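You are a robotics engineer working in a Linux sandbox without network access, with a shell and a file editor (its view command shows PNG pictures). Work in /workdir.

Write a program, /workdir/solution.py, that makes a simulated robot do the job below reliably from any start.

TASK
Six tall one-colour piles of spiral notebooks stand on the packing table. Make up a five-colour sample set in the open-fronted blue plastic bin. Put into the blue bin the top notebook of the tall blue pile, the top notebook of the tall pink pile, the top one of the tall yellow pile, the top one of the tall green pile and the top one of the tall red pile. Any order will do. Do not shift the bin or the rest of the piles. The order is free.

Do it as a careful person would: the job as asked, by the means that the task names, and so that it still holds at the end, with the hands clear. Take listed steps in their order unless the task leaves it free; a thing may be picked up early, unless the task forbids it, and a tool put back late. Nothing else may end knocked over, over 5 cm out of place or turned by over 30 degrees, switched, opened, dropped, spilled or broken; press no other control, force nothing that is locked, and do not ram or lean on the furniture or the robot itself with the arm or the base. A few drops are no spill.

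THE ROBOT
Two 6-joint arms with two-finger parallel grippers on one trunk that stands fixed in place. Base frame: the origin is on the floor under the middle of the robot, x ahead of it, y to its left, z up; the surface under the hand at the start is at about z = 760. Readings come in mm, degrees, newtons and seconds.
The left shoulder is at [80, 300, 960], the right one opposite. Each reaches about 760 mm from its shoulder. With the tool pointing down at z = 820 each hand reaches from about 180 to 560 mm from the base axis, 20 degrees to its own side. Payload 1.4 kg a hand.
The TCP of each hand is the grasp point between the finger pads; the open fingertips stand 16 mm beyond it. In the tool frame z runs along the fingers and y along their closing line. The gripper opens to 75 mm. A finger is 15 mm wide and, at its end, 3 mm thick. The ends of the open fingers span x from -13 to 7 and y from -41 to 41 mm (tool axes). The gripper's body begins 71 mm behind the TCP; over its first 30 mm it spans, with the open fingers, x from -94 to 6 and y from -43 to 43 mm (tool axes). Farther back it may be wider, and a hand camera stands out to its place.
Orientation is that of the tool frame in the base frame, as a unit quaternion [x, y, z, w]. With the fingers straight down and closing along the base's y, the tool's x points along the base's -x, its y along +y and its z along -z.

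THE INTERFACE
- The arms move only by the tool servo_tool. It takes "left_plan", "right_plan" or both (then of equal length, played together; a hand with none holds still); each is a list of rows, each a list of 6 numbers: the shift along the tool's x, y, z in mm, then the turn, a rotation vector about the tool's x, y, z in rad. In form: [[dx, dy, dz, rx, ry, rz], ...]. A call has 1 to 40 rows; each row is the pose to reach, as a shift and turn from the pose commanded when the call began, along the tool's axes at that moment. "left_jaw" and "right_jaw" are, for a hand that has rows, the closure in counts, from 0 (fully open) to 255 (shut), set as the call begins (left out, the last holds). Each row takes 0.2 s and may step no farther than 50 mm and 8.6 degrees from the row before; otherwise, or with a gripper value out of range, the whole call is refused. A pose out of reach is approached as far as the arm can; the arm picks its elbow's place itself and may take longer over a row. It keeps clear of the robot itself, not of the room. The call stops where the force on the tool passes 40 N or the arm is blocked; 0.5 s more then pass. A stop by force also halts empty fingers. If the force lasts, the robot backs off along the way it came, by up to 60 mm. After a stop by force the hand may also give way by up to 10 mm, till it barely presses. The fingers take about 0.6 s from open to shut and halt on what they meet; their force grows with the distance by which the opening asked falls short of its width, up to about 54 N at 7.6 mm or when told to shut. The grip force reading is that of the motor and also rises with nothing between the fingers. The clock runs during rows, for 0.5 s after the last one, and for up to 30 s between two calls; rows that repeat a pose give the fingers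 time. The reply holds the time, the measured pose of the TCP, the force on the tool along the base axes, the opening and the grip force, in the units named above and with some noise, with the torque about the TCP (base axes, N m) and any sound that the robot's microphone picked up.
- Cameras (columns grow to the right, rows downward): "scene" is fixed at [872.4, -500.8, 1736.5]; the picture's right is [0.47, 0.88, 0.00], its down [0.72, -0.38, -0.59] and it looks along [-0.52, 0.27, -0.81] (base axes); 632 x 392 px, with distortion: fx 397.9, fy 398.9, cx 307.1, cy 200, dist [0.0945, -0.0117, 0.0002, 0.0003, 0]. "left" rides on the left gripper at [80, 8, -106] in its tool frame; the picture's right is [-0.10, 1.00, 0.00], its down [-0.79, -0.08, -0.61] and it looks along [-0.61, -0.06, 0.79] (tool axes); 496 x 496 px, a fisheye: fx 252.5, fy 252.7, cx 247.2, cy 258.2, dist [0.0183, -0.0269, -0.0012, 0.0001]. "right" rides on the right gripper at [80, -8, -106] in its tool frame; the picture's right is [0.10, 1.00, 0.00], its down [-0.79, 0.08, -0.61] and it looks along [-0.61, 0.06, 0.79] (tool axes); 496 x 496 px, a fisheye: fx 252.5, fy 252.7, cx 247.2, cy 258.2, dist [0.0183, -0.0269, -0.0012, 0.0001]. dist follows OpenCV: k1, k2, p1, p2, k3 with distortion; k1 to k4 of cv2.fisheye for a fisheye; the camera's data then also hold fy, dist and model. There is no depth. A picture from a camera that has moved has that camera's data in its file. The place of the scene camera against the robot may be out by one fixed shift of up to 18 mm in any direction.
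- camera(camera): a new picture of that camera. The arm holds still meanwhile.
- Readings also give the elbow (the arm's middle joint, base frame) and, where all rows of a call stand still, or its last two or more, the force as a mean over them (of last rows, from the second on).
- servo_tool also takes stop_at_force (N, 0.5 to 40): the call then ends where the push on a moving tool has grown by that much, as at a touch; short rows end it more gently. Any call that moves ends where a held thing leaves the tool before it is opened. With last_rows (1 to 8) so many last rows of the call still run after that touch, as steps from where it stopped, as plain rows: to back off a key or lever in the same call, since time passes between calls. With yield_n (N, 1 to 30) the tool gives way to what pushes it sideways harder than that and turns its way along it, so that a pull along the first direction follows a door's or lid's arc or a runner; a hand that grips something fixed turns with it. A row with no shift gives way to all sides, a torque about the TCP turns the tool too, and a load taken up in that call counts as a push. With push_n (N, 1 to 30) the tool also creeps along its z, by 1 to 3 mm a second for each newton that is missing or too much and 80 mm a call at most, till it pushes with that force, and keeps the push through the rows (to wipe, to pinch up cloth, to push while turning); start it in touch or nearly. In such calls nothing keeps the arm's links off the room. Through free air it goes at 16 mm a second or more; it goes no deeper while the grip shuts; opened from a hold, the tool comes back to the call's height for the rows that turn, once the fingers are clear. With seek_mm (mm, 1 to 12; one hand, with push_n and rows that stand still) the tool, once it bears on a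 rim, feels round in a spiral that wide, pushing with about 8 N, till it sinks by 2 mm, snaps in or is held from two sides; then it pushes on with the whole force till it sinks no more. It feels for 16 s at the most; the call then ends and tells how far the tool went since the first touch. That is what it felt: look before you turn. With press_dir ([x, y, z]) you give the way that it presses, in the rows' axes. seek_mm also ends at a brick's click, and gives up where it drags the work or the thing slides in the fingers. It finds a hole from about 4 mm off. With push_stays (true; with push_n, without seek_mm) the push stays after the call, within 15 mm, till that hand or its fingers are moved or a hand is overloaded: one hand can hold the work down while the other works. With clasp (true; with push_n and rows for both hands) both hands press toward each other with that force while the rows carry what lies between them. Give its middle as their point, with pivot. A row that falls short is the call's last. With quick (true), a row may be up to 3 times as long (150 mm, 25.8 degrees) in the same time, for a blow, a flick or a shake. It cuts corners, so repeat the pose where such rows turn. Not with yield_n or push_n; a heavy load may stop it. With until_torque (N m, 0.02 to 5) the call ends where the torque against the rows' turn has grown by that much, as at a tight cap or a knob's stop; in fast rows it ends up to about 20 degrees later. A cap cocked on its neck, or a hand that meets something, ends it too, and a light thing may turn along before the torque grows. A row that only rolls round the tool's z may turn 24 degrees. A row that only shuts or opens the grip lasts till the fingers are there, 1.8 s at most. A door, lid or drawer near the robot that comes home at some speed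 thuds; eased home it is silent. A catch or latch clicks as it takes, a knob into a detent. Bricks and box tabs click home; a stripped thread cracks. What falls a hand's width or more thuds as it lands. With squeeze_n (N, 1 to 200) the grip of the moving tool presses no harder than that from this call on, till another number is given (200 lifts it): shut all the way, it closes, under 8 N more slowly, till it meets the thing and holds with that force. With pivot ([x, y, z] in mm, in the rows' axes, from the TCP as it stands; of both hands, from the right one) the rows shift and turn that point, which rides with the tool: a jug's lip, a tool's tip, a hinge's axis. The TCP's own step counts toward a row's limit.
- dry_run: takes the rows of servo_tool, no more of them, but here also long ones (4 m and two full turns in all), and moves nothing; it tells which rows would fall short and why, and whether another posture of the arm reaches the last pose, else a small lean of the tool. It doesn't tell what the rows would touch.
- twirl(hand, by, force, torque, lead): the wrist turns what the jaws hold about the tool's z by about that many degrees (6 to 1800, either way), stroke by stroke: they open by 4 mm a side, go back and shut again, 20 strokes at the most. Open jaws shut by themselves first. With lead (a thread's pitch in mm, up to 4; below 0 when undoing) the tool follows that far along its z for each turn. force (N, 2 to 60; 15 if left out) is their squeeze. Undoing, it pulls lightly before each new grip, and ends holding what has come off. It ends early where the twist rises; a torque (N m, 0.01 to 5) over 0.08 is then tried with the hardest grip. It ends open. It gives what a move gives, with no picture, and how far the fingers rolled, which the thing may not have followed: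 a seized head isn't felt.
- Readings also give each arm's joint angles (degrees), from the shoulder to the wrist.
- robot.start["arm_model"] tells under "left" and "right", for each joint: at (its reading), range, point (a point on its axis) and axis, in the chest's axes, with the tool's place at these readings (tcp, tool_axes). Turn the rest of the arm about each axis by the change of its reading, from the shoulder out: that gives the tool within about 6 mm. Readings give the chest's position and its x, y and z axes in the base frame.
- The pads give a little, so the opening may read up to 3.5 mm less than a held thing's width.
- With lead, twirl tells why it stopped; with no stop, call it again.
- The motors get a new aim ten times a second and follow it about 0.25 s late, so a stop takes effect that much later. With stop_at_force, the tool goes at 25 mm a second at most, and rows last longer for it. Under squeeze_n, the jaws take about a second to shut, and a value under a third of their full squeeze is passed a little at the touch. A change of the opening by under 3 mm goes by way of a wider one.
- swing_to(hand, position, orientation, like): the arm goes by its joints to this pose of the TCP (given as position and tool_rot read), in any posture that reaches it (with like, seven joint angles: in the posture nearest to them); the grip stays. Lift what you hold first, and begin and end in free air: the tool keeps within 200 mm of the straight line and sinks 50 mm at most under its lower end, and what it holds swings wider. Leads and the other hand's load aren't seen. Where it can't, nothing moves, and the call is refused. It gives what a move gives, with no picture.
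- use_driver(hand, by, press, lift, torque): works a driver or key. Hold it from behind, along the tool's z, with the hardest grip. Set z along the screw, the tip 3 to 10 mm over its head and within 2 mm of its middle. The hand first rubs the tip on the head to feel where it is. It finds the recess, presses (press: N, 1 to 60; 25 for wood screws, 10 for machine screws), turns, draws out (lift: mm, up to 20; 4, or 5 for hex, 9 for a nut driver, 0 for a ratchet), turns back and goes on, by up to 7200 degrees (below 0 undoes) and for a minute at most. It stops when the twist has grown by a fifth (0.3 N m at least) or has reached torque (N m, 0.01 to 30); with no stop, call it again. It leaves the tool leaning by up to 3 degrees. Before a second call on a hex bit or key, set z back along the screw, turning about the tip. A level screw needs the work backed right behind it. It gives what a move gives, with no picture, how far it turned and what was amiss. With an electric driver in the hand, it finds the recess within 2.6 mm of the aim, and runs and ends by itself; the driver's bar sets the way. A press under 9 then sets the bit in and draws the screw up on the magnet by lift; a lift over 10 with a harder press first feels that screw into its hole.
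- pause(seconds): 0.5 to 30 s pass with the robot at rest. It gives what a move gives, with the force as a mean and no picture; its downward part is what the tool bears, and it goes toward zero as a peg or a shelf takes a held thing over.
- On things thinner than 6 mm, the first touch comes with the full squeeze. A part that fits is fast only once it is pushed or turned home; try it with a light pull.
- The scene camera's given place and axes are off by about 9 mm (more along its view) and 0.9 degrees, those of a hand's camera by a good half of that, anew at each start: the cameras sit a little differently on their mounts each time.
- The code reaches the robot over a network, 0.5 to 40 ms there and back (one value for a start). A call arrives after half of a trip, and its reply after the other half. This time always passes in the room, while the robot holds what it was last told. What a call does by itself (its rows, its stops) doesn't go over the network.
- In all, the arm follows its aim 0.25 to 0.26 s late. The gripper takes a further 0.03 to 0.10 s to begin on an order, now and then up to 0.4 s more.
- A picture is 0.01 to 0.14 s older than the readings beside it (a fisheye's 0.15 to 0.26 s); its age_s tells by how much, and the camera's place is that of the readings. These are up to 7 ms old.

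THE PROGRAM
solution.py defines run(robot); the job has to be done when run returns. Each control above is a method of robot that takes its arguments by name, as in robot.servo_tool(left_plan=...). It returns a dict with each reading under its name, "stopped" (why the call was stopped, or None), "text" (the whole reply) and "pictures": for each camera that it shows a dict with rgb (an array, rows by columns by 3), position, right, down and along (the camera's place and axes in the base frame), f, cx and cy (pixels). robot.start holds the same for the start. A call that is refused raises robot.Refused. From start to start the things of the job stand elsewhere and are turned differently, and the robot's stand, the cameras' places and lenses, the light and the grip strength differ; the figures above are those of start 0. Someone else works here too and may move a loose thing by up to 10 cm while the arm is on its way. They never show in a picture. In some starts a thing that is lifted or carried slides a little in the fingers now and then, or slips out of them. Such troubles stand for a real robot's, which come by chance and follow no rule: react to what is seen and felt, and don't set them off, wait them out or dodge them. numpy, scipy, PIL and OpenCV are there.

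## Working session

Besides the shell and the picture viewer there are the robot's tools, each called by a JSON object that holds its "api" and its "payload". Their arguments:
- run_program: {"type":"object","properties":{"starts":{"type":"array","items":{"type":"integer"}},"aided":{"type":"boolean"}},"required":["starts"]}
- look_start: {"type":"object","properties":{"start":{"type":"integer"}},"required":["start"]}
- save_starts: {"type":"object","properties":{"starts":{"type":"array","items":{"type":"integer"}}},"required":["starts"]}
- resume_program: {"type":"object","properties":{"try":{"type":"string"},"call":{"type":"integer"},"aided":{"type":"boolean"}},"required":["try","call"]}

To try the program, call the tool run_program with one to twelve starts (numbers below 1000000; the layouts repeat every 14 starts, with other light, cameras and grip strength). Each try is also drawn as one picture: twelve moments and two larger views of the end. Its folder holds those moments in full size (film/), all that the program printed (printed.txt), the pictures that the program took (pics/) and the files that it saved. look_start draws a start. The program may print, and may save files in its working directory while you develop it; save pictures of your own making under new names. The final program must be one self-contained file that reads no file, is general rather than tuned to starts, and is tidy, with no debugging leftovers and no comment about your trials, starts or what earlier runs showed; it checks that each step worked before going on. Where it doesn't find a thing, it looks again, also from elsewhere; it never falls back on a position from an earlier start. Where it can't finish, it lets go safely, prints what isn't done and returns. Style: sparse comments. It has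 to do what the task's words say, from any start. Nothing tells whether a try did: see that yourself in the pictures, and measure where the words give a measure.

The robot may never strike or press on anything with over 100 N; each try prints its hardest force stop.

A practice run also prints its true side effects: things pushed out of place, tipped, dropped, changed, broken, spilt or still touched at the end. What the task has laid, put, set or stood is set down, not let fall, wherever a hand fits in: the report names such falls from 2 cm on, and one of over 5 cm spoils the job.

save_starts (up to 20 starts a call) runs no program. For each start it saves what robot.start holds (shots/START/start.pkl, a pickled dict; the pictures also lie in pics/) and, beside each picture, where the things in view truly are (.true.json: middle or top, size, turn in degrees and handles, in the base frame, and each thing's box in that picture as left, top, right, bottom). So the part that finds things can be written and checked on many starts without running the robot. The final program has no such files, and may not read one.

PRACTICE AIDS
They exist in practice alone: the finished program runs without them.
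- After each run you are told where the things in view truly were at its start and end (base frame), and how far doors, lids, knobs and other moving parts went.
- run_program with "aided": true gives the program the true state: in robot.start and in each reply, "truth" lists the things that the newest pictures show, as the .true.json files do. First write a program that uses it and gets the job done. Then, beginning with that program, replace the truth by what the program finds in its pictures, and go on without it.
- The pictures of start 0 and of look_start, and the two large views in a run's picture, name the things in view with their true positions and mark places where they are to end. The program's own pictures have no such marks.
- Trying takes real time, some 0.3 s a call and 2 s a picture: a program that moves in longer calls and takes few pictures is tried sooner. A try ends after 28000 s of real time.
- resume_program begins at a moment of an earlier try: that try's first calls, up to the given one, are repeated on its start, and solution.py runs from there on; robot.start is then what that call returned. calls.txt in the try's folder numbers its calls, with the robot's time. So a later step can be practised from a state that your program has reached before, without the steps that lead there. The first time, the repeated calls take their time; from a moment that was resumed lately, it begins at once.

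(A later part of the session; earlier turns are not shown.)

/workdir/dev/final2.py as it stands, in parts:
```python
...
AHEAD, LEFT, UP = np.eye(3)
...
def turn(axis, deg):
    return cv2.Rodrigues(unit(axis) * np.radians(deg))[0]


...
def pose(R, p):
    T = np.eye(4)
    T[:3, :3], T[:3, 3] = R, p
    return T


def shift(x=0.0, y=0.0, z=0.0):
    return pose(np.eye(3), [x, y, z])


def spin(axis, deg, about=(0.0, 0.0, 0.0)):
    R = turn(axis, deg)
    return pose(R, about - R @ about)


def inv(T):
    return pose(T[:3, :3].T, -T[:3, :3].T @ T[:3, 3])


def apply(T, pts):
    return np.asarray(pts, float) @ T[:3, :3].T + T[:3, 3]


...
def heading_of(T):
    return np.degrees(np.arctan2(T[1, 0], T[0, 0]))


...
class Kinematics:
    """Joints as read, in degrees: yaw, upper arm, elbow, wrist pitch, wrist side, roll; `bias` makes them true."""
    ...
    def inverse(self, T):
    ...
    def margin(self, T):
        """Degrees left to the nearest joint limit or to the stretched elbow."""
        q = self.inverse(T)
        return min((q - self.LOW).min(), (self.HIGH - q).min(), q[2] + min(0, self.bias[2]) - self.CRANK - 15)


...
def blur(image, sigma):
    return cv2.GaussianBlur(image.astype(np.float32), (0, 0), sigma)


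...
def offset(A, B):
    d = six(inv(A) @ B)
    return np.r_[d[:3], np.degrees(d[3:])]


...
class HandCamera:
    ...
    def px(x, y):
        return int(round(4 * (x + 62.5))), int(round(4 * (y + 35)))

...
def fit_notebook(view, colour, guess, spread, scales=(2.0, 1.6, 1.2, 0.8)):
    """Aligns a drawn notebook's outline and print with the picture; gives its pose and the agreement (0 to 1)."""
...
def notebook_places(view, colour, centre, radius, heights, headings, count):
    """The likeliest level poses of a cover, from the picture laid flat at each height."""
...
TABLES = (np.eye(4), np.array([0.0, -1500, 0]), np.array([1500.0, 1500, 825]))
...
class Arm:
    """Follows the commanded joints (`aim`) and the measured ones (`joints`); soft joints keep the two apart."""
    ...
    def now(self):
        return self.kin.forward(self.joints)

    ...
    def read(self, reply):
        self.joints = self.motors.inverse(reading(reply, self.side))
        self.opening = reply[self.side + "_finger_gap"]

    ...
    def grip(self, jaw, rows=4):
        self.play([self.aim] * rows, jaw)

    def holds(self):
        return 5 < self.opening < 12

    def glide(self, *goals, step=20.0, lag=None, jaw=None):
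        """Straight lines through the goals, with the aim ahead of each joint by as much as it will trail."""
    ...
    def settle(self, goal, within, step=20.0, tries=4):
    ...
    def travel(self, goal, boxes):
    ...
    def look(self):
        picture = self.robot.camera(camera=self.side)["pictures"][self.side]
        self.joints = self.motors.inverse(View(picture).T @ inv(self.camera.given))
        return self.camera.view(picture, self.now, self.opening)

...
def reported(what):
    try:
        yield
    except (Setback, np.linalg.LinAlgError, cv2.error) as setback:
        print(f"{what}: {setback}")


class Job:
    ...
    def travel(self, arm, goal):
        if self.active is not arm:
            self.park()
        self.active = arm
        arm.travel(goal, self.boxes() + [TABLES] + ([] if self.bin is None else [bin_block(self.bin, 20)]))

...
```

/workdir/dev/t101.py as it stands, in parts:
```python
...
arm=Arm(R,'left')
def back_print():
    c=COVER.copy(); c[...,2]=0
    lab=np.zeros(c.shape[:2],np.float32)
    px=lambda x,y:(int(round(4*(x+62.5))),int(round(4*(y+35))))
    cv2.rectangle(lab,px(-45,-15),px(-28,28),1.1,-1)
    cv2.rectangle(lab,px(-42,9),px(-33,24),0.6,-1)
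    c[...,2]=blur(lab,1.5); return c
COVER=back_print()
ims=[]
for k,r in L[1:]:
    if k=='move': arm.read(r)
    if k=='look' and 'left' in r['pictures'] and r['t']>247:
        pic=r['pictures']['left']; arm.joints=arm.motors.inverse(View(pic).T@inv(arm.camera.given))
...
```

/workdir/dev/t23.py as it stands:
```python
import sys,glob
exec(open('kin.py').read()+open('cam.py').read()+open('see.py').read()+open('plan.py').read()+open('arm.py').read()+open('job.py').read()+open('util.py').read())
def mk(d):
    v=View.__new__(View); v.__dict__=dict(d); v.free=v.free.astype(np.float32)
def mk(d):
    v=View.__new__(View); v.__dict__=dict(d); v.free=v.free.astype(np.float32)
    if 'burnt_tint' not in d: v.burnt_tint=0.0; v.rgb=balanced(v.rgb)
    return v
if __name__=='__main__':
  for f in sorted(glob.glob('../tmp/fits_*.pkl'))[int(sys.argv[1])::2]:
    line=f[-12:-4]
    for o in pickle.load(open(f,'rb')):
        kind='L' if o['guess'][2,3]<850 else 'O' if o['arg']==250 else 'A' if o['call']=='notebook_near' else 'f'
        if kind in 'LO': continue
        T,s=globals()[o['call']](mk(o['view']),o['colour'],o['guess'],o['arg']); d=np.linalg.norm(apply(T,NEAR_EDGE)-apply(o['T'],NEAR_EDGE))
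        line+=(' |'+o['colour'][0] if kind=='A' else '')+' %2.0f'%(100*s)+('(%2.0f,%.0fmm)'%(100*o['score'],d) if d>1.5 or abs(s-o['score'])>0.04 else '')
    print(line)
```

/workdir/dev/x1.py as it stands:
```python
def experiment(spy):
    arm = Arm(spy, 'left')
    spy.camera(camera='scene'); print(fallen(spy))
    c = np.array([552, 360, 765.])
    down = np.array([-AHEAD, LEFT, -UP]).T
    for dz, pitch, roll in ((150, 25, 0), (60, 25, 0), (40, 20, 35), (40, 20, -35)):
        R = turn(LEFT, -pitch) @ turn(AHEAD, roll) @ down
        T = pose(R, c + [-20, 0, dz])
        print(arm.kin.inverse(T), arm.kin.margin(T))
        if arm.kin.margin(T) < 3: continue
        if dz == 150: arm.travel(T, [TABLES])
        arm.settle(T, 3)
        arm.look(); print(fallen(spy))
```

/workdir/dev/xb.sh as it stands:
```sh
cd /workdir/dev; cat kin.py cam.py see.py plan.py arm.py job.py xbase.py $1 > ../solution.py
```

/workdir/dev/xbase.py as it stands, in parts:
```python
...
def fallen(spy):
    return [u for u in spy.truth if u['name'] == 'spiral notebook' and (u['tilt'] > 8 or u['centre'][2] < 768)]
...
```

View /workdir/tmp/m.png

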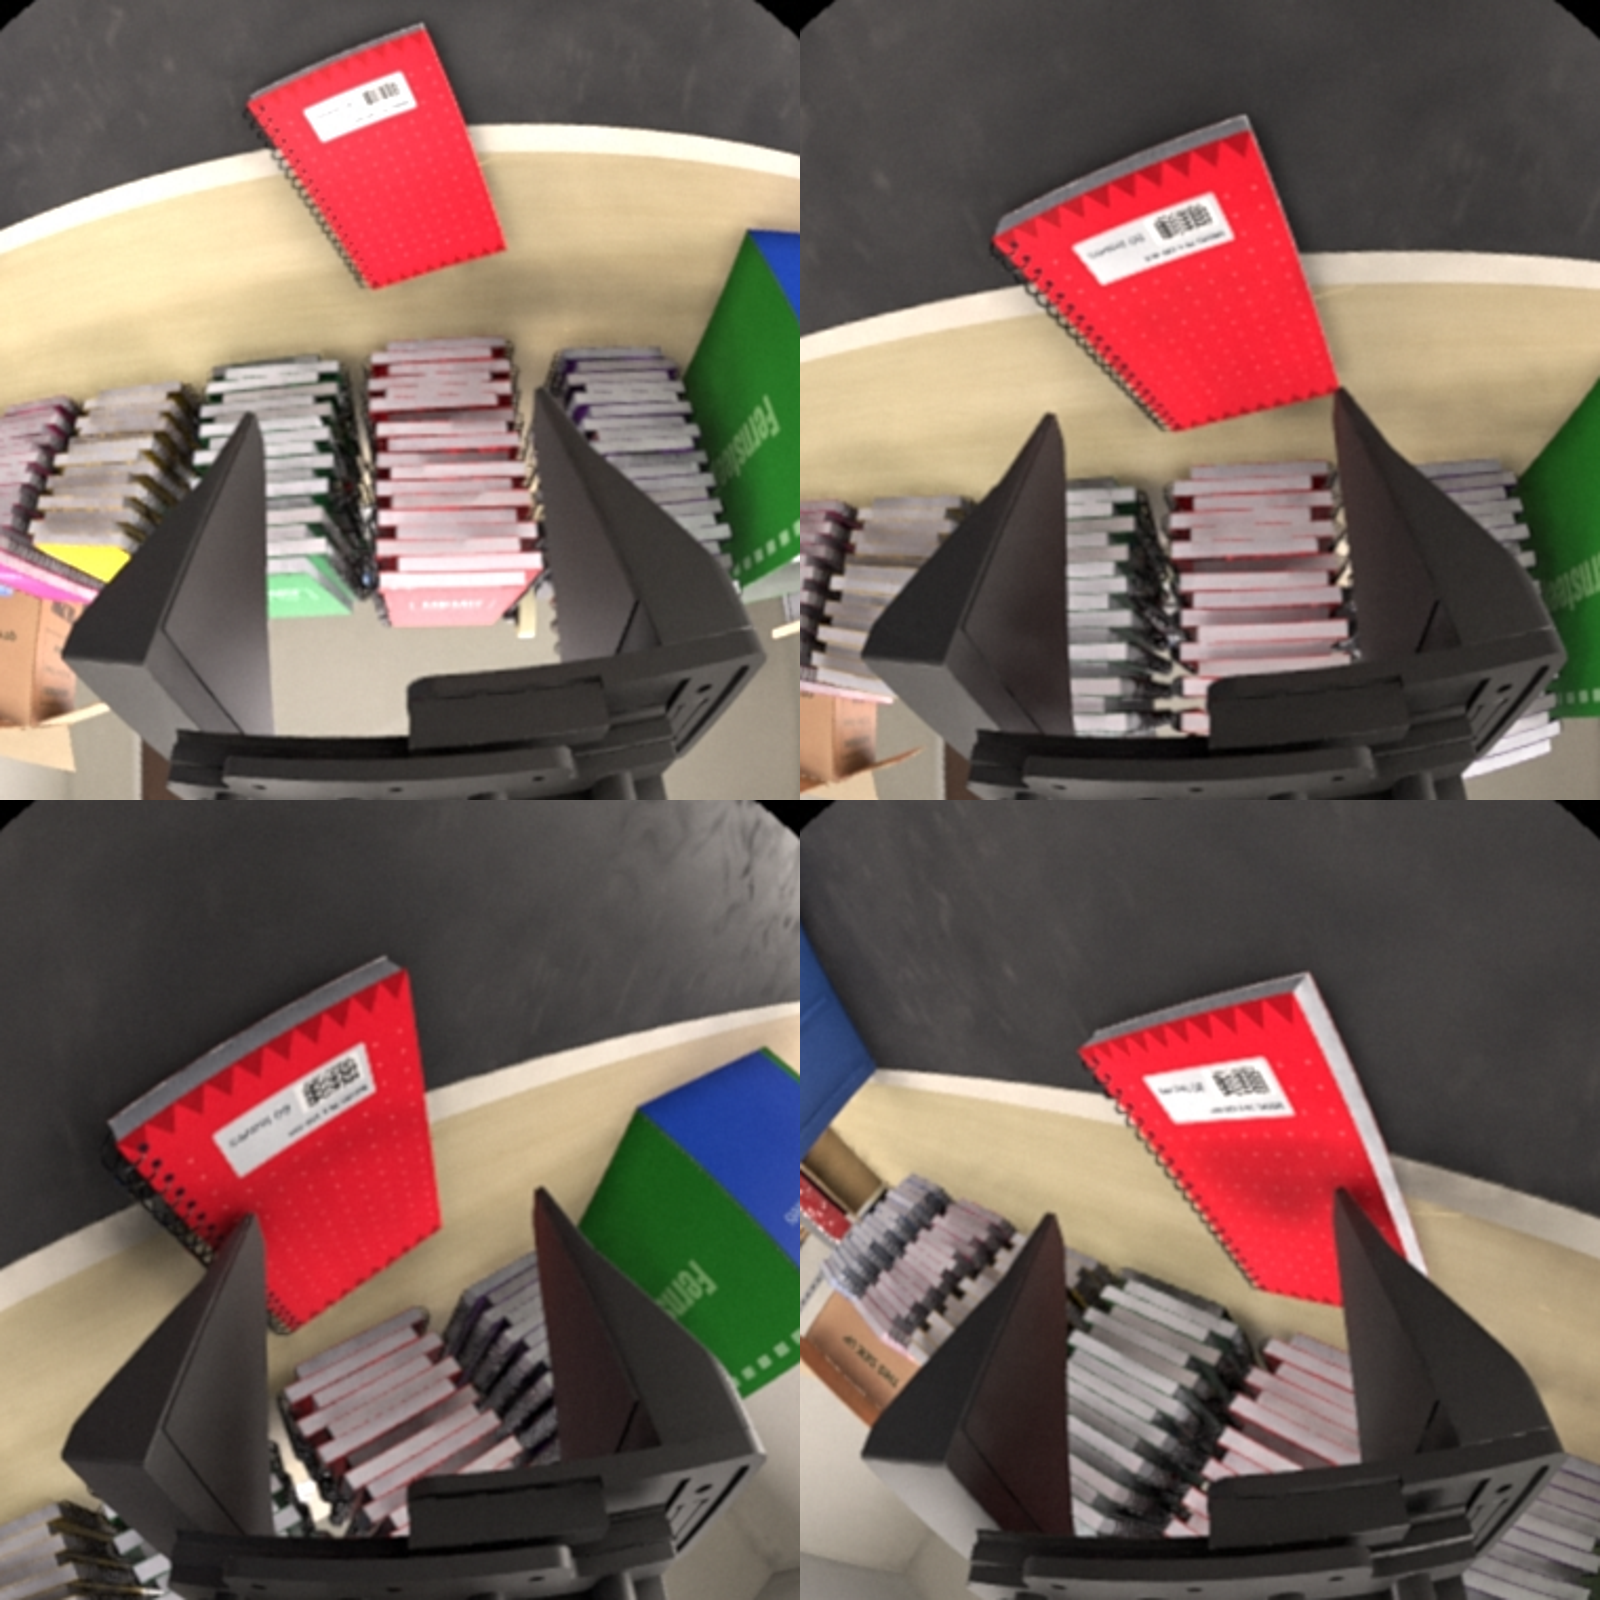

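```bash
cd /workdir/dev; sed -i "s/ and r\['t'\]>247//" t101.py; python3 t101.py
```

```text
0.6871733105946823 [-7.1  0.6  7.9  5.  -2.2  2.6]
0.6013768427247019 [-4.9 -0.5  4.5  2.3 -1.4  2.6]
0.5507187008813316 [-1.7 -1.1  3.5  0.1 -2.6  1.5]
0.597898820488112 [-7.2  1.9  3.5  2.   0.1  1.3]
```

View /workdir/tmp/m.png

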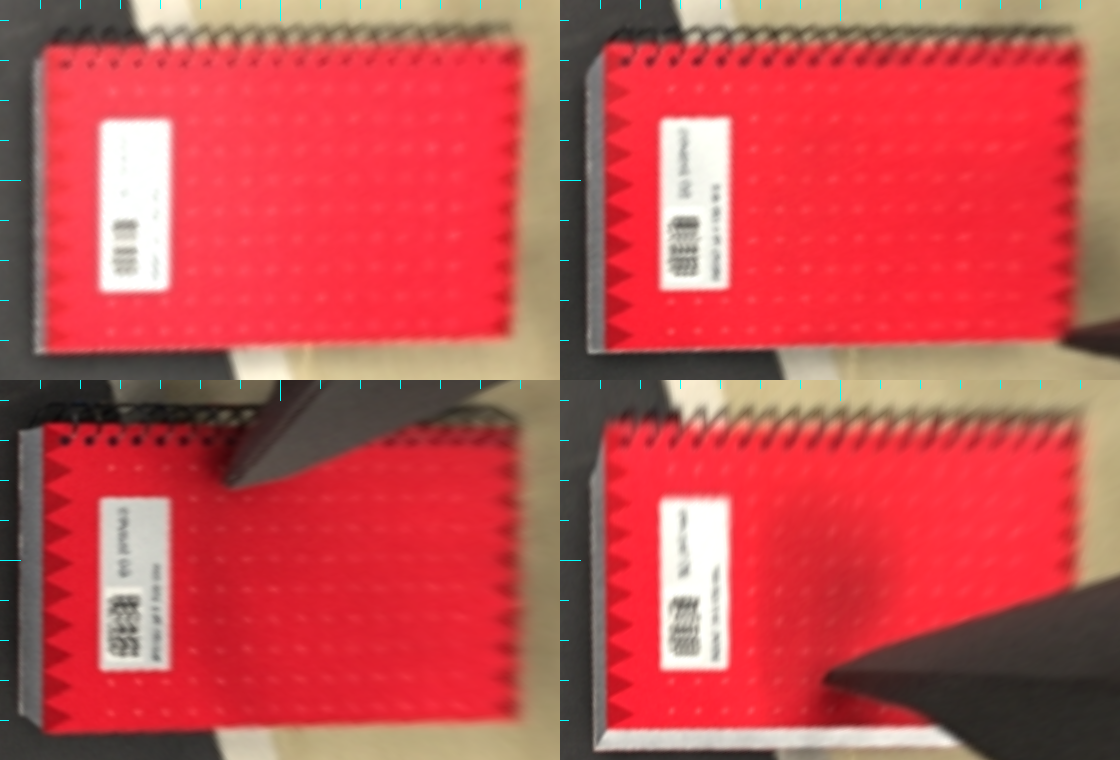

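```bash
cd /workdir/dev; python3 - <<'E'
s=open('t101.py').read()
s=s.replace("def back_print():\n    c=COVER.copy()","C0=COVER\ndef back_print(x0,x1,y0,y1):\n    c=C0.copy()").replace("px(-45,-15),px(-28,28)","px(x0,y0),px(x1,y1)").replace("px(-42,9),px(-33,24)","px(x0+3,y1-18),px(x0+10,y1-3)")
s=s.replace("COVER=back_print()\n","COVER=back_print(*map(float,sys.argv[1:]))\n")
open('t101.py','w').write(s)
E
for a in "-48 -30.5 -16 27" "-49 -31.5 -16 27" "-50 -32 -17 27" "-49 -31 -17 28" "-49 -31 -18 26" "-49 -31 -16 28"; do echo $a; python3 t101.py $a; done
```

```text
-48 -30.5 -16 27
0.856137034032288 [-3.5  0.6  4.3  1.6  0.2  1.5]
0.8270033032328248 [-1.5 -0.5  2.8  0.6  0.   1.5]
0.8223170960352582 [ 0.1 -0.6  3.4 -0.1 -0.9  1.3]
0.820165580017556 [-3.1 -0.5  0.8  0.5  0.7  0.2]
-49 -31.5 -16 27
0.8527155058302174 [-3.3  0.8  5.2  2.   1.1  1.3]
0.8074994234182855 [-1.3 -0.3  3.3  1.1  0.4  1.5]
0.7811982423260563 [ 0.4 -0.7  3.9  0.1 -0.7  1.4]
0.8138290944760507 [-3.2  1.2  2.2  1.2  1.   0.4]
-50 -32 -17 27
0.8490676137248365 [-1.5  0.6  3.   1.4  0.9  1.1]
0.7495288296789338 [ 0.7 -0.6  1.8  1.   0.3  1.5]
0.6965246707761106 [ 2.8  0.1  2.3  0.5 -0.8  1.7]
0.7339097242923303 [-1.3 -0.5  0.5  1.1  1.   0.3]
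-49 -31 -17 28
0.8059111792860623 [-2.3  0.6  3.   1.2  0.2  1.2]
0.742604746270882 [-0.6 -0.4  2.3  0.6  0.1  1.4]
0.7377870942795759 [ 0.9 -0.1  3.2  0.  -0.9  1.4]
0.7130398221962588 [-2.6  0.2  0.9  0.9  0.9  0.3]
-49 -31 -18 26
0.8766536469291129 [-2.   0.8  2.5  0.4 -0.   1. ]
0.8362380277019041 [-0.1 -0.4  1.8  0.6 -0.1  1.4]
0.8082541569942348 [ 1.4  0.2  2.8  0.  -1.   1.4]
0.8497037344643925 [-2.5  0.5  0.8  1.2  0.8  0.5]
-49 -31 -16 28
0.8209142378461205 [-2.9  0.5  4.2  1.9  0.7  1.5]
0.7418902612931405 [-1.3 -0.4  3.   0.7  0.5  1.4]
0.7331782965262423 [ 0.2 -0.6  3.7  0.2 -0.6  1.4]
0.7152614688483514 [-2.8  0.1  1.1  0.6  1.1  0.1]
```

```bash
cd /workdir/dev; cat >> xbase.py <<'E'

def back_print(x0=-48.5,x1=-30.5,y0=-17,y1=26):
    c=COVER.copy(); lab=np.zeros(c.shape[:2],np.float32)
    px=lambda x,y:(int(round(4*(x+62.5))),int(round(4*(y+35))))
    cv2.rectangle(lab,px(x0,y0),px(x1,y1),1.1,-1)
    cv2.rectangle(lab,px(x0+3,y1-18),px(x0+10,y1-3),0.6,-1)
    c[...,2]=blur(lab,1.5); return c
FRONT=COVER; BACK=back_print()
def see(arm, colour, g, radius=40):
    v=arm.look()
    T,s=fit_notebook(v,colour,g,[10,10,10,3,3,4])
    if s<0.72:
        f=notebook_places(v,colour,g[:2,3],radius,[g[2,3]],heading_of(g)+np.array([-20,-10,0,10,20]),1)
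        if f:
            U=f[0][1]
            for _ in range(2): U,u=fit_notebook(v,colour,U,[30,30,30,5,5,10])
            if u>s: T,s=U,u
    return T,s
def jaw(g): return int(round(255*(1-g/75)))
def tr(spy):
    return [(u['centre'],u['yaw'],u['tilt']) for u in fallen(spy)]
E
cat > x2.py <<'E'
COVER=BACK
def coil_pose(book,t,d=0,x=0,side=0):
    s,c=np.sin(np.radians(t)),np.cos(np.radians(t))
    R=np.array([[-1,0,0],[0,c,s],[0,s,-c]]).T
    return book@pose(R,np.array([x,-35+side,-4])+(d-16)*R[:,2])
def experiment(spy):
    arm = Arm(spy, 'left')
    book=pose(turn(UP,16),[552,360,769])
    arm.travel(shift(-20,0,110)@coil_pose(book,20), [TABLES])
    book,s=see(arm,'red',book)
    for t,g,press in ((35,22,3),(35,22,6),(25,24,3),(45,20,3),(45,20,7),(15,26,4)):
        arm.glide(shift(0,0,25)@coil_pose(book,t),jaw=0)
        book,s=see(arm,'red',book)
        arm.glide(shift(0,0,12)@coil_pose(book,t),jaw=jaw(g))
        arm.settle(shift(0,0,10)@coil_pose(book,t),1,step=5)
        P=coil_pose(book,t)
        arm.glide(shift(0,0,-press)@P,step=3)
        o=offset(P,arm.now); f=spy.last['left_ft_force']
        arm.grip(255,6)
        print(t,g,press,'score %.2f'%s,'miss',o[:3],'force',f,'gap',arm.opening,'miss',offset(P,arm.now)[:3])
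        arm.glide(shift(0,0,25)@P,step=5,lag=arm.sag)
        arm.look(); print('   lifted',arm.opening,tr(spy))
        arm.glide(shift(0,0,2)@P,step=5)
        arm.grip(jaw(g+6),3)
        arm.glide(shift(0,0,25)@P,jaw=jaw(g+6))
        arm.grip(0,3)
        book,s=see(arm,'red',book)
E
sh xb.sh x2.py
```

```text
(no output)
```

{"api": "resume_program", "payload": {"try": "026_start157", "call": 137, "aided": true}}

```text
start 157: the program ran to its end; ended at 249 s after 4 calls; force stops 0; side effects: red notebook was dropped, not set down; spiral notebook was let fall 20 cm into its place; picture: runs/031_start157/film.png
truly, at the start (base frame, mm): spiral notebook middle [715.0, -75.0, 906.0], turned 90.0 degrees; parts bin middle [399.0, 61.0, 822.0], turned -113.0 degrees; spiral notebook middle [720.0, 28.0, 906.0], turned 90.0 degrees; spiral notebook middle [715.0, 142.0, 896.0], turned 90.0 degrees; spiral notebook middle [719.0, 372.0, 924.0], turned 90.0 degrees; spiral notebook middle [714.0, 262.0, 916.0], turned 90.0 degrees; far ear of the mailer box flap middle [572.0, -299.0, 826.0], turned to 0.0 degrees (shut 95.0, open 0.0); mailer box flap middle [681.0, -295.0, 826.0], turned to 0.1 degrees (shut 100.0, open 0.0); wrapped exercise book pack middle [696.0, -382.0, 854.0], turned -68.0 degrees; exercise book middle [688.0, -407.0, 832.0], turned -70.0 degrees; notebook cover middle [714.0, 267.0, 919.0], turned to -0.0 degrees (shut 0.0, open 185.0); notebook cover middle [719.0, 376.0, 928.0], turned to -0.0 degrees (shut 0.0, open 185.0); spiral notebook middle [732.0, 278.0, 896.0], turned -90.0 degrees; notebook cover middle [732.0, 273.0, 900.0], turned to -0.0 degrees (shut 0.0, open 185.0); stiff spiral notebook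 middle [733.0, 277.0, 878.0], turned -88.0 degrees; mailer box lid middle [696.0, -451.0, 826.0], turned to -0.0 degrees (shut 0.0, open 170.0)
truly, at the end (base frame, mm): parts bin middle [399.0, 61.0, 822.0], turned -113.0 degrees; spiral notebook middle [436.0, 58.0, 789.0], turned 64.0 degrees; spiral notebook middle [552.0, 360.0, 765.0], turned 106.0 degrees; spiral notebook middle [448.0, 65.0, 798.0], turned 61.0 degrees; far ear of the mailer box flap middle [572.0, -299.0, 826.0], turned to 0.0 degrees (shut 95.0, open 0.0); wrapped exercise book pack middle [696.0, -382.0, 854.0], turned -68.0 degrees; exercise book middle [688.0, -407.0, 832.0], turned -70.0 degrees; mailer box lid middle [696.0, -451.0, 826.0], turned to -0.0 degrees (shut 0.0, open 170.0); notebook cover middle [551.0, 364.0, 761.0], turned to -0.0 degrees (shut 0.0, open 185.0); mailer box flap middle [681.0, -295.0, 826.0], turned to 0.1 degrees (shut 100.0, open 0.0); mailer box middle [696.0, -448.0, 792.0], turned 95.0 degrees
truly, parts that move: far ear of the mailer box flap turns from 95 (shut) to 0 (open) degrees: 0 at the start, 0 to 0 on the way, 0 at the end; mailer box flap turns from 100 (shut) to 0 (open) degrees: 0.1 at the start, 0.1 to 0.1 on the way, 0.1 at the end; notebook cover turns from 0 (shut) to 185 (open) degrees: -0 at the start, -0 to -0 on the way, -0 at the end; notebook cover turns from 0 (shut) to 185 (open) degrees: -0 at the start, -0 to -0 on the way, -0 at the end; notebook cover turns from 0 (shut) to 185 (open) degrees: -0 at the start, -0 to -0 on the way, -0 at the end; mailer box lid turns from 0 (shut) to 170 (open) degrees: -0 at the start, -0 to -0 on the way, -0 at the end; notebook cover turns from 0 (shut) to 185 (open) degrees: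 -0 at the start, -0 to -0 on the way, -0 at the end; notebook cover turns from 0 (shut) to 185 (open) degrees: -0 at the start, -0 to -0 on the way, -0 at the end
Setback('the left arm has no clear way')
```

```bash
cd /workdir/dev; cat > t102.py <<'E'
__name__='x'; exec(open('t23.py').read())
k=Kinematics('left')
def coil_pose(book,t,d=0,x=0,side=0,p=0):
    s,c=np.sin(np.radians(t)),np.cos(np.radians(t))
    R=np.array([[-1,0,0],[0,c,s],[0,s,-c]]).T@turn(LEFT,-p)
    return book@pose(R,np.array([x,-35+side,-4])+(d-16)*R[:,2])
for X in (400,450,500,552,600,650):
  book=pose(turn(UP,16),[X,360,769])
  print(X,[ (p,t,round(k.margin(coil_pose(book,t,p=p))),round(k.margin(shift(-20,0,110)@coil_pose(book,t,p=p)))) for p in (0,15,30) for t in (20,35)])
print(coil_pose(book,20,p=30)[:3,2], k.inverse(shift(-20,0,110)@coil_pose(pose(turn(UP,16),[552,360,769]),20)))
E
python3 t102.py
```

```text
400 [(0, 20, 38, 20), (0, 35, 27, 12), (15, 20, 60, 39), (15, 35, 50, 32), (30, 20, 45, 51), (30, 35, 45, 45)]
450 [(0, 20, 29, 13), (0, 35, 17, 3), (15, 20, 54, 35), (15, 35, 44, 27), (30, 20, 59, 58), (30, 35, 45, 45)]
500 [(0, 20, 13, -1), (0, 35, -15, -19), (15, 20, 45, 29), (15, 35, 34, 20), (30, 20, 60, 55), (30, 35, 46, 46)]
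552 [(0, 20, -15, -15), (0, 35, -15, -17), (15, 20, 23, 18), (15, 35, -2, -2), (30, 20, 55, 49), (30, 35, 46, 43)]
600 [(0, 20, -15, -15), (0, 35, -15, -16), (15, 20, -15, -15), (15, 35, -15, -15), (30, 20, 34, 32), (30, 35, 21, 22)]
650 [(0, 20, -15, -15), (0, 35, -15, -15), (15, 20, -15, -15), (15, 35, -15, -15), (30, 20, -15, -15), (30, 35, -15, -15)]
[ 0.4  0.4 -0.8] [ -2.3  73.2  13.8  99.5 -19.  -19.4]
```

```bash
cd /workdir/dev; python3 - <<'E'
s=open('x2.py').read()
s=s.replace("""    arm.travel(shift(-20,0,110)@coil_pose(book,20), [TABLES])
    book,s=see(arm,'red',book)
""","""    down = np.array([-AHEAD, LEFT, -UP]).T
    def tip(p,pitch=30): return pose(turn(LEFT,-pitch)@down,p)@shift(0,0,-16)
    arm.travel(tip(book[:3,3]+[0,0,100]), [TABLES])
    book,s=see(arm,'red',book)
    c=apply(book,[-20,3,0])
    arm.glide(tip(c+[0,0,20]),jaw=250)
    arm.settle(tip(c+[0,0,15]),2)
    arm.glide(tip(c+[0,0,-3]),step=4); print('pressed',arm.now[:3,3]-tip(c)[:3,3],spy.last['left_ft_force'])
    arm.glide(tip(c+[-130,30,-3]),step=10); print('dragged',arm.now[:3,3]-tip(c)[:3,3],spy.last['left_ft_force'])
    arm.glide(tip(c+[-130,30,40]),tip(c+[-130,30,70],10),jaw=0)
    book,s=see(arm,'red',shift(-130,30)@book,80); print(s,book[:3,3],tr(spy))
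""")
open('x2.py','w').write(s)
E
sh xb.sh x2.py
```

```text
(no output)
```

{"api": "resume_program", "payload": {"try": "026_start157", "call": 137, "aided": true}}

```text
start 157: the program ran to its end; ended at 385 s after 103 calls; force stops 0; side effects: none; picture: runs/032_start157/film.png
truly, at the start (base frame, mm): spiral notebook middle [715.0, -75.0, 906.0], turned 90.0 degrees; parts bin middle [399.0, 61.0, 822.0], turned -113.0 degrees; spiral notebook middle [720.0, 28.0, 906.0], turned 90.0 degrees; spiral notebook middle [715.0, 142.0, 896.0], turned 90.0 degrees; spiral notebook middle [719.0, 372.0, 924.0], turned 90.0 degrees; spiral notebook middle [714.0, 262.0, 916.0], turned 90.0 degrees; far ear of the mailer box flap middle [572.0, -299.0, 826.0], turned to 0.0 degrees (shut 95.0, open 0.0); mailer box flap middle [681.0, -295.0, 826.0], turned to 0.1 degrees (shut 100.0, open 0.0); wrapped exercise book pack middle [696.0, -382.0, 854.0], turned -68.0 degrees; exercise book middle [688.0, -407.0, 832.0], turned -70.0 degrees; notebook cover middle [714.0, 267.0, 919.0], turned to -0.0 degrees (shut 0.0, open 185.0); notebook cover middle [719.0, 376.0, 928.0], turned to -0.0 degrees (shut 0.0, open 185.0); spiral notebook middle [732.0, 278.0, 896.0], turned -90.0 degrees; notebook cover middle [732.0, 273.0, 900.0], turned to -0.0 degrees (shut 0.0, open 185.0); stiff spiral notebook middle [733.0, 277.0, 878.0], turned -88.0 degrees; mailer box lid middle [696.0, -451.0, 826.0], turned to -0.0 degrees (shut 0.0, open 170.0)
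truly, at the end (base frame, mm): parts bin middle [399.0, 61.0, 822.0], turned -113.0 degrees; spiral notebook middle [436.0, 58.0, 789.0], turned 64.0 degrees; spiral notebook middle [460.0, 399.0, 765.0], turned 103.0 degrees; spiral notebook middle [448.0, 65.0, 798.0], turned 61.0 degrees; notebook cover middle [459.0, 403.0, 761.0], turned to -0.0 degrees (shut 0.0, open 185.0); stiff spiral notebook middle [742.0, 370.0, 826.0], turned 87.0 degrees; stiff spiral notebook middle [742.0, 370.0, 774.0], turned 90.0 degrees; stiff spiral notebook middle [744.0, 369.0, 791.0], turned 92.0 degrees; stiff spiral notebook middle [739.0, 276.0, 826.0], turned -91.0 degrees; stiff spiral notebook middle [741.0, 276.0, 808.0], turned -91.0 degrees; stiff spiral notebook middle [736.0, 278.0, 861.0], turned -90.0 degrees; stiff spiral notebook middle [744.0, 386.0, 783.0], turned -91.0 degrees; stiff spiral notebook middle [742.0, 386.0, 765.0], turned -90.0 degrees; stiff spiral notebook middle [746.0, 385.0, 818.0], turned -90.0 degrees; stiff spiral notebook middle [740.0, 277.0, 843.0], turned -92.0 degrees; stiff spiral notebook middle [747.0, 369.0, 843.0], turned 87.0 degrees
truly, parts that move: far ear of the mailer box flap turns from 95 (shut) to 0 (open) degrees: 0 at the start, 0 to 0 on the way, 0 at the end; mailer box flap turns from 100 (shut) to 0 (open) degrees: 0.1 at the start, 0.1 to 0.1 on the way, 0.1 at the end; notebook cover turns from 0 (shut) to 185 (open) degrees: -0 at the start, -0 to -0 on the way, -0 at the end; notebook cover turns from 0 (shut) to 185 (open) degrees: -0 at the start, -0 to -0 on the way, -0 at the end; notebook cover turns from 0 (shut) to 185 (open) degrees: -0 at the start, -0 to -0 on the way, -0 at the end; mailer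 box lid turns from 0 (shut) to 170 (open) degrees: -0 at the start, -0 to -0 on the way, -0 at the end; notebook cover turns from 0 (shut) to 185 (open) degrees: -0 at the start, -0 to -0 on the way, -0 at the end; notebook cover turns from 0 (shut) to 185 (open) degrees: -0 at the start, -0 to -0 on the way, -0 at the end
pressed [0.7 1.  1.2] [0.5, -0.3, 3.2]
dragged [-123.7   31.5    0.6] [3.7, 0.1, -0.5]
0.8947959365112704 [457.9 376.3 768.1] [([459.0, 374.0, 765.0], 103.0, 179)]
35 22 3 score 0.80 miss [-1.2  0.  -0.5] force [-5.3, 2.0, 1.9] gap 10.7 miss [-1.3  0.1 -0.5]
   lifted 10.3 [([456.0, 375.0, 777.0], 103.0, 172)]
35 22 6 score 0.83 miss [-0.6 -0.   0.7] force [1.5, -0.5, 3.6] gap 10.9 miss [0.4 0.8 2.4]
   lifted 10.9 [([454.0, 374.0, 780.0], 104.0, 178)]
25 24 3 score 0.82 miss [ 1.5 -0.2  1.3] force [-4.2, -0.6, 1.4] gap 0.0 miss [-0.4  2.6 -1.4]
   lifted 0.0 [([457.0, 380.0, 765.0], 104.0, 179)]
45 20 3 score 0.86 miss [ 1.8  1.2 -0.9] force [0.5, -0.4, 3.3] gap 10.5 miss [ 1.9  0.3 -0. ]
   lifted 10.5 [([458.0, 381.0, 777.0], 104.0, 178)]
45 20 7 score 0.84 miss [-1.3  0.6 -1.4] force [-6.5, 1.3, 3.5] gap 10.5 miss [-1.6  0.2  0.4]
   lifted 10.5 [([460.0, 381.0, 777.0], 105.0, 178)]
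15 26 4 score 0.81 miss [-0.  -0.4  0.6] force [1.4, -0.4, 2.4] gap 0.0 miss [-2.2  1.5 -4. ]
   lifted 0.0 [([464.0, 385.0, 765.0], 105.0, 179)]
```

```bash
cd /workdir/dev; grep -n "servo\|camera" ../runs/032_start157/calls.txt | sed -n 138,152p | tr '\n' ';'; cat > x3.py <<'E'
COVER=BACK
def coil_hold(side,t,p,along):
    R=turn(AHEAD,t)@turn(LEFT,-p)@np.array([-side*AHEAD,side*LEFT,-UP]).T
    d=turn(AHEAD,t)@-UP
    corner=max(((4.7,0,16),(-10.3,0,16)),key=lambda c:d@R@c)
    return pose(R,np.array([along,-35,-4])-R@corner)
def experiment(spy):
    arm = Arm(spy, 'left')
    arm.glide(shift(0,0,40)@arm.now); arm.grip(0)
    book=pose(turn(UP,15),[464,385,769])
    for t,p,along,g,press,dy in ((42,20,0,22,4,0),(42,35,-40,22,4,0),(42,35,-50,22,4,0),(50,35,-40,22,4,0),(42,20,-30,24,4,3),(42,20,-30,24,4,-3),(55,20,0,20,4,0),(35,35,-40,22,4,0),(42,20,0,24,8,0),(42,20,0,24,1,0)):
        G=coil_hold(1,t,p,along)
        arm.glide(shift(0,0,35)@book@G,jaw=0)
        book,s=see(arm,'red',book)
        P=book@shift(0,dy)@G
        arm.glide(shift(0,0,12)@P,jaw=jaw(g))
        arm.settle(shift(0,0,10)@P,1,step=5)
        sag=arm.sag
        arm.glide(shift(0,0,-press)@P,step=3)
        o=offset(P,arm.now); f=spy.last['left_ft_force']
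        arm.grip(255,6)
        line='%s score %.2f miss %s force %s gap %s'%((t,p,along,g,press,dy),s,o[:3],f,arm.opening)
        arm.sag=sag
        arm.glide(shift(0,0,25)@P,step=5)
        if arm.holds():
            try:
                H=shift(0,0,70)@P
                arm.glide(H,shift(-60,40,0)@H@spin(AHEAD,15),H,shift(0,0,25)@P,step=40)
            except Setback as e: print(e)
        arm.look(); print(line,'| lifted',arm.opening,tr(spy))
        arm.glide(shift(0,0,2)@P,step=5)
        arm.grip(jaw(g+4),3)
        arm.glide(shift(0,0,35)@P,jaw=jaw(g+4))
        arm.grip(0,3)
        book,s=see(arm,'red',book)
E
sh xb.sh x3.py; tail -1 ../runs/032_start157/calls.txt
```

```text
138:138 245.5 s camera;139:139 245.5 s camera;140:140 250.7 s servo_tool;141:141 250.7 s camera;142:142 254.4 s servo_tool;143:143 255.3 s servo_tool;144:144 257.1 s servo_tool;145:145 260.6 s servo_tool;146:146 262.7 s servo_tool;147:147 262.7 s camera;148:148 269.2 s servo_tool;149:149 269.2 s camera;150:150 273.5 s servo_tool;151:151 274.4 s servo_tool;152:152 275.3 s servo_tool;240 385.0 s camera
```

{"api": "resume_program", "payload": {"try": "032_start157", "call": 240, "aided": true}}

```text
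start 157: the program ran to its end; ended at 562 s after 147 calls; force stops 0; side effects: none; picture: runs/033_start157/film.png
truly, at the start (base frame, mm): spiral notebook middle [715.0, -75.0, 906.0], turned 90.0 degrees; parts bin middle [399.0, 61.0, 822.0], turned -113.0 degrees; spiral notebook middle [720.0, 28.0, 906.0], turned 90.0 degrees; spiral notebook middle [715.0, 142.0, 896.0], turned 90.0 degrees; spiral notebook middle [719.0, 372.0, 924.0], turned 90.0 degrees; spiral notebook middle [714.0, 262.0, 916.0], turned 90.0 degrees; far ear of the mailer box flap middle [572.0, -299.0, 826.0], turned to 0.0 degrees (shut 95.0, open 0.0); mailer box flap middle [681.0, -295.0, 826.0], turned to 0.1 degrees (shut 100.0, open 0.0); wrapped exercise book pack middle [696.0, -382.0, 854.0], turned -68.0 degrees; exercise book middle [688.0, -407.0, 832.0], turned -70.0 degrees; notebook cover middle [714.0, 267.0, 919.0], turned to -0.0 degrees (shut 0.0, open 185.0); notebook cover middle [719.0, 376.0, 928.0], turned to -0.0 degrees (shut 0.0, open 185.0); spiral notebook middle [732.0, 278.0, 896.0], turned -90.0 degrees; notebook cover middle [732.0, 273.0, 900.0], turned to -0.0 degrees (shut 0.0, open 185.0); stiff spiral notebook middle [733.0, 277.0, 878.0], turned -88.0 degrees; mailer box lid middle [696.0, -451.0, 826.0], turned to -0.0 degrees (shut 0.0, open 170.0)
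truly, at the end (base frame, mm): parts bin middle [399.0, 61.0, 822.0], turned -113.0 degrees; spiral notebook middle [436.0, 58.0, 789.0], turned 64.0 degrees; spiral notebook middle [455.0, 462.0, 765.0], turned 98.0 degrees; spiral notebook middle [448.0, 65.0, 798.0], turned 61.0 degrees; notebook cover middle [454.0, 467.0, 761.0], turned to -0.0 degrees (shut 0.0, open 185.0); stiff spiral notebook middle [743.0, 385.0, 800.0], turned -90.0 degrees; stiff spiral notebook middle [741.0, 369.0, 808.0], turned 91.0 degrees; stiff spiral notebook middle [742.0, 370.0, 826.0], turned 87.0 degrees; stiff spiral notebook middle [744.0, 385.0, 835.0], turned -90.0 degrees; stiff spiral notebook middle [744.0, 386.0, 783.0], turned -91.0 degrees; stiff spiral notebook middle [746.0, 385.0, 818.0], turned -90.0 degrees; stiff spiral notebook middle [742.0, 386.0, 765.0], turned -90.0 degrees; stiff spiral notebook middle [742.0, 370.0, 774.0], turned 90.0 degrees; stiff spiral notebook middle [744.0, 369.0, 791.0], turned 92.0 degrees; stiff spiral notebook middle [747.0, 369.0, 843.0], turned 87.0 degrees; stiff spiral notebook middle [746.0, 369.0, 861.0], turned 88.0 degrees
truly, parts that move: far ear of the mailer box flap turns from 95 (shut) to 0 (open) degrees: 0 at the start, 0 to 0 on the way, 0 at the end; mailer box flap turns from 100 (shut) to 0 (open) degrees: 0.1 at the start, 0.1 to 0.1 on the way, 0.1 at the end; notebook cover turns from 0 (shut) to 185 (open) degrees: -0 at the start, -0 to -0 on the way, -0 at the end; notebook cover turns from 0 (shut) to 185 (open) degrees: -0 at the start, -0 to -0 on the way, -0 at the end; notebook cover turns from 0 (shut) to 185 (open) degrees: -0 at the start, -0 to -0 on the way, -0 at the end; mailer box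 lid turns from 0 (shut) to 170 (open) degrees: -0 at the start, -0 to -0 on the way, -0 at the end; notebook cover turns from 0 (shut) to 185 (open) degrees: -0 at the start, -0 to -0 on the way, -0 at the end; notebook cover turns from 0 (shut) to 185 (open) degrees: -0 at the start, -0 to -0 on the way, -0 at the end
(42, 20, 0, 22, 4, 0) score 0.87 miss [-0.8  1.1 -1.6] force [-5.0, 1.9, 2.8] gap 0.0 | lifted 0.0 [([460.0, 405.0, 765.0], 103.0, 179)]
(42, 35, -40, 22, 4, 0) score 0.92 miss [-0.7  1.9 -0.6] force [-0.3, -2.5, 5.7] gap 0.0 | lifted 0.0 [([460.0, 410.0, 765.0], 101.0, 179)]
(42, 35, -50, 22, 4, 0) score 0.93 miss [-2.1  1.   0.1] force [-2.8, -0.5, 3.9] gap 9.4 | lifted 9.4 [([457.0, 412.0, 789.0], 99.0, 177)]
(50, 35, -40, 22, 4, 0) score 0.92 miss [-0.5  3.7 -1.6] force [-1.9, -1.8, 6.2] gap 0.0 | lifted 0.0 [([458.0, 417.0, 765.0], 97.0, 179)]
(42, 20, -30, 24, 4, 3) score 0.91 miss [-0.7  1.5 -2. ] force [-1.5, -1.9, 6.0] gap 0.0 | lifted 0.0 [([459.0, 429.0, 765.0], 95.0, 179)]
(42, 20, -30, 24, 4, -3) score 0.90 miss [-0.   0.8 -2.7] force [-0.8, -0.2, 5.0] gap 0.0 | lifted 0.0 [([458.0, 434.0, 765.0], 96.0, 179)]
(55, 20, 0, 20, 4, 0) score 0.88 miss [-2.7  3.1 -1. ] force [-3.7, -0.2, 4.6] gap 0.0 | lifted 0.0 [([457.0, 442.0, 765.0], 96.0, 179)]
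(35, 35, -40, 22, 4, 0) score 0.92 miss [ 0.8  0.2 -1.7] force [-4.9, -2.6, 7.7] gap 10.7 | lifted 10.7 [([460.0, 443.0, 789.0], 95.0, 177)]
(42, 20, 0, 24, 8, 0) score 0.86 miss [ 0.   2.9 -1.2] force [-4.3, -0.8, 6.9] gap 0.0 | lifted 0.0 [([456.0, 453.0, 765.0], 97.0, 179)]
(42, 20, 0, 24, 1, 0) score 0.86 miss [-1.5  1.9 -1.7] force [-5.2, 0.6, 3.9] gap 0.0 | lifted 0.0 [([455.0, 461.0, 765.0], 98.0, 179)]
```

```bash
cd /workdir/dev; cat > x4.py <<'E'
COVER=BACK
def coil_hold(side,t,p,along):
    R=turn(AHEAD,t)@turn(LEFT,-p)@np.array([-side*AHEAD,side*LEFT,-UP]).T
    d=turn(AHEAD,t)@-UP
    corner=max(((4.7,0,16),(-10.3,0,16)),key=lambda c:d@R@c)
    return pose(R,np.array([along,-35,-4])-R@corner)
def experiment(spy):
    arm = Arm(spy, 'left')
    arm.glide(shift(0,0,40)@arm.now); arm.grip(0)
    book=pose(turn(UP,15),[464,385,769])
    for t,p,along,press in ((36,20,0,8),(36,35,-40,8),(42,20,0,8),(42,35,-40,8),(30,20,0,8),(30,35,-40,8),(36,20,0,14),(36,35,-40,14),(48,20,0,14),(42,35,-40,14),(36,45,-40,8),(36,10,-20,8)):
        G=coil_hold(1,t,p,along)
        arm.glide(shift(0,0,35)@book@G,jaw=0)
        book,s=see(arm,'red',book)
        P=book@G
        arm.glide(shift(0,0,12)@P,jaw=jaw(22))
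        arm.settle(shift(0,0,10)@P,1,step=5)
        sag=arm.sag
        arm.glide(shift(0,0,-press)@P,step=4)
        line='%s %.2f'%((t,p,along,press),s)
        for g in (18,14,0):
            line+=' %s %.0fN g%.1f;'%((inv(book)@arm.now-G)[1:3,3],spy.last['left_ft_force'][2],arm.opening)
            arm.grip(jaw(g),3)
        line+=' %s gap %s'%((inv(book)@arm.now-G)[1:3,3],arm.opening)
        arm.sag=sag
        arm.glide(shift(0,0,25)@P,step=5)
        if arm.holds():
            try:
                H=shift(0,0,70)@P
                arm.glide(H,shift(-60,40,0)@H@spin(AHEAD,15),H,shift(0,0,25)@P,step=40)
            except Setback as e: print(e)
        arm.look(); print(line,'|',arm.opening,tr(spy))
        arm.glide(shift(0,0,2)@P,step=5)
        arm.grip(jaw(24),3)
        arm.glide(shift(0,0,35)@P,jaw=jaw(24))
        arm.grip(0,3)
        book,s=see(arm,'red',book)
E
sh xb.sh x4.py
```

```text
(no output)
```

{"api": "resume_program", "payload": {"try": "032_start157", "call": 240, "aided": true}}

```text
start 157: the program ran to its end; ended at 408 s after 19 calls; force stops 0; side effects: none; picture: runs/034_start157/film.png
truly, at the start (base frame, mm): spiral notebook middle [715.0, -75.0, 906.0], turned 90.0 degrees; parts bin middle [399.0, 61.0, 822.0], turned -113.0 degrees; spiral notebook middle [720.0, 28.0, 906.0], turned 90.0 degrees; spiral notebook middle [715.0, 142.0, 896.0], turned 90.0 degrees; spiral notebook middle [719.0, 372.0, 924.0], turned 90.0 degrees; spiral notebook middle [714.0, 262.0, 916.0], turned 90.0 degrees; far ear of the mailer box flap middle [572.0, -299.0, 826.0], turned to 0.0 degrees (shut 95.0, open 0.0); mailer box flap middle [681.0, -295.0, 826.0], turned to 0.1 degrees (shut 100.0, open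 0.0); wrapped exercise book pack middle [696.0, -382.0, 854.0], turned -68.0 degrees; exercise book middle [688.0, -407.0, 832.0], turned -70.0 degrees; notebook cover middle [714.0, 267.0, 919.0], turned to -0.0 degrees (shut 0.0, open 185.0); notebook cover middle [719.0, 376.0, 928.0], turned to -0.0 degrees (shut 0.0, open 185.0); spiral notebook middle [732.0, 278.0, 896.0], turned -90.0 degrees; notebook cover middle [732.0, 273.0, 900.0], turned to -0.0 degrees (shut 0.0, open 185.0); stiff spiral notebook middle [733.0, 277.0, 878.0], turned -88.0 degrees; mailer box lid middle [696.0, -451.0, 826.0], turned to -0.0 degrees (shut 0.0, open 170.0)
truly, at the end (base frame, mm): parts bin middle [399.0, 61.0, 822.0], turned -113.0 degrees; spiral notebook middle [436.0, 58.0, 789.0], turned 64.0 degrees; spiral notebook middle [456.0, 408.0, 765.0], turned 103.0 degrees; spiral notebook middle [448.0, 65.0, 798.0], turned 61.0 degrees; notebook cover middle [455.0, 413.0, 761.0], turned to -0.0 degrees (shut 0.0, open 185.0); stiff spiral notebook middle [742.0, 370.0, 774.0], turned 90.0 degrees; stiff spiral notebook middle [741.0, 369.0, 808.0], turned 91.0 degrees; stiff spiral notebook middle [744.0, 369.0, 791.0], turned 92.0 degrees; stiff spiral notebook middle [742.0, 386.0, 765.0], turned -90.0 degrees; stiff spiral notebook middle [743.0, 385.0, 800.0], turned -90.0 degrees; stiff spiral notebook middle [742.0, 370.0, 826.0], turned 87.0 degrees; stiff spiral notebook middle [744.0, 386.0, 783.0], turned -91.0 degrees; stiff spiral notebook middle [746.0, 385.0, 818.0], turned -90.0 degrees; stiff spiral notebook middle [741.0, 276.0, 808.0], turned -91.0 degrees; stiff spiral notebook middle [739.0, 276.0, 826.0], turned -91.0 degrees; stiff spiral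 notebook middle [747.0, 369.0, 843.0], turned 87.0 degrees
truly, parts that move: far ear of the mailer box flap turns from 95 (shut) to 0 (open) degrees: 0 at the start, 0 to 0 on the way, 0 at the end; mailer box flap turns from 100 (shut) to 0 (open) degrees: 0.1 at the start, 0.1 to 0.1 on the way, 0.1 at the end; notebook cover turns from 0 (shut) to 185 (open) degrees: -0 at the start, -0 to -0 on the way, -0 at the end; notebook cover turns from 0 (shut) to 185 (open) degrees: -0 at the start, -0 to -0 on the way, -0 at the end; notebook cover turns from 0 (shut) to 185 (open) degrees: -0 at the start, -0 to -0 on the way, -0 at the end; mailer box lid turns from 0 (shut) to 170 (open) degrees: -0 at the start, -0 to -0 on the way, -0 at the end; notebook cover turns from 0 (shut) to 185 (open) degrees: -0 at the start, -0 to 16.3 on the way, -0 at the end; notebook cover turns from 0 (shut) to 185 (open) degrees: -0 at the start, -0 to -0 on the way, -0 at the end
(36, 20, 0, 8) 0.86 [ 0.2 -0.1] 5N g21.4; [ 0.3 -1.2] 5N g17.2; [ 0.4 -1.7] 4N g14.5; [ 1.5 -1.1] gap 10.9 | 9.4 [([463.0, 396.0, 786.0], 103.0, 168)]
Setback('the left arm stopped in row 7 (left hand): the held thing left the tool; the commanded pose is now the measured one')
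```

```bash
cd /workdir/dev; python3 - <<'E'
s=open('x4.py').read()
s=s.replace("""        arm.glide(shift(0,0,25)@P,step=5)
        if arm.holds():
            try:
                H=shift(0,0,70)@P
                arm.glide(H,shift(-60,40,0)@H@spin(AHEAD,15),H,shift(0,0,25)@P,step=40)
            except Setback as e: print(e)
""","""        with reported('lift'): arm.glide(shift(0,0,25)@P,step=5)
        arm.look(); line+=' | %s %s'%(arm.opening,[x[2] for x in tr(spy)])
        if arm.holds():
            with reported('wave'):
                H=shift(0,0,70)@P
                arm.glide(H,shift(-60,40,0)@H@spin(AHEAD,15),H,shift(0,0,30)@P,step=40)
""").replace("        arm.glide(shift(0,0,2)@P,step=5)\n","        with reported('down'): arm.glide(shift(0,0,6)@P,step=5)\n")
open('x4.py','w').write(s)
E
sh xb.sh x4.py
```

```text
(no output)
```

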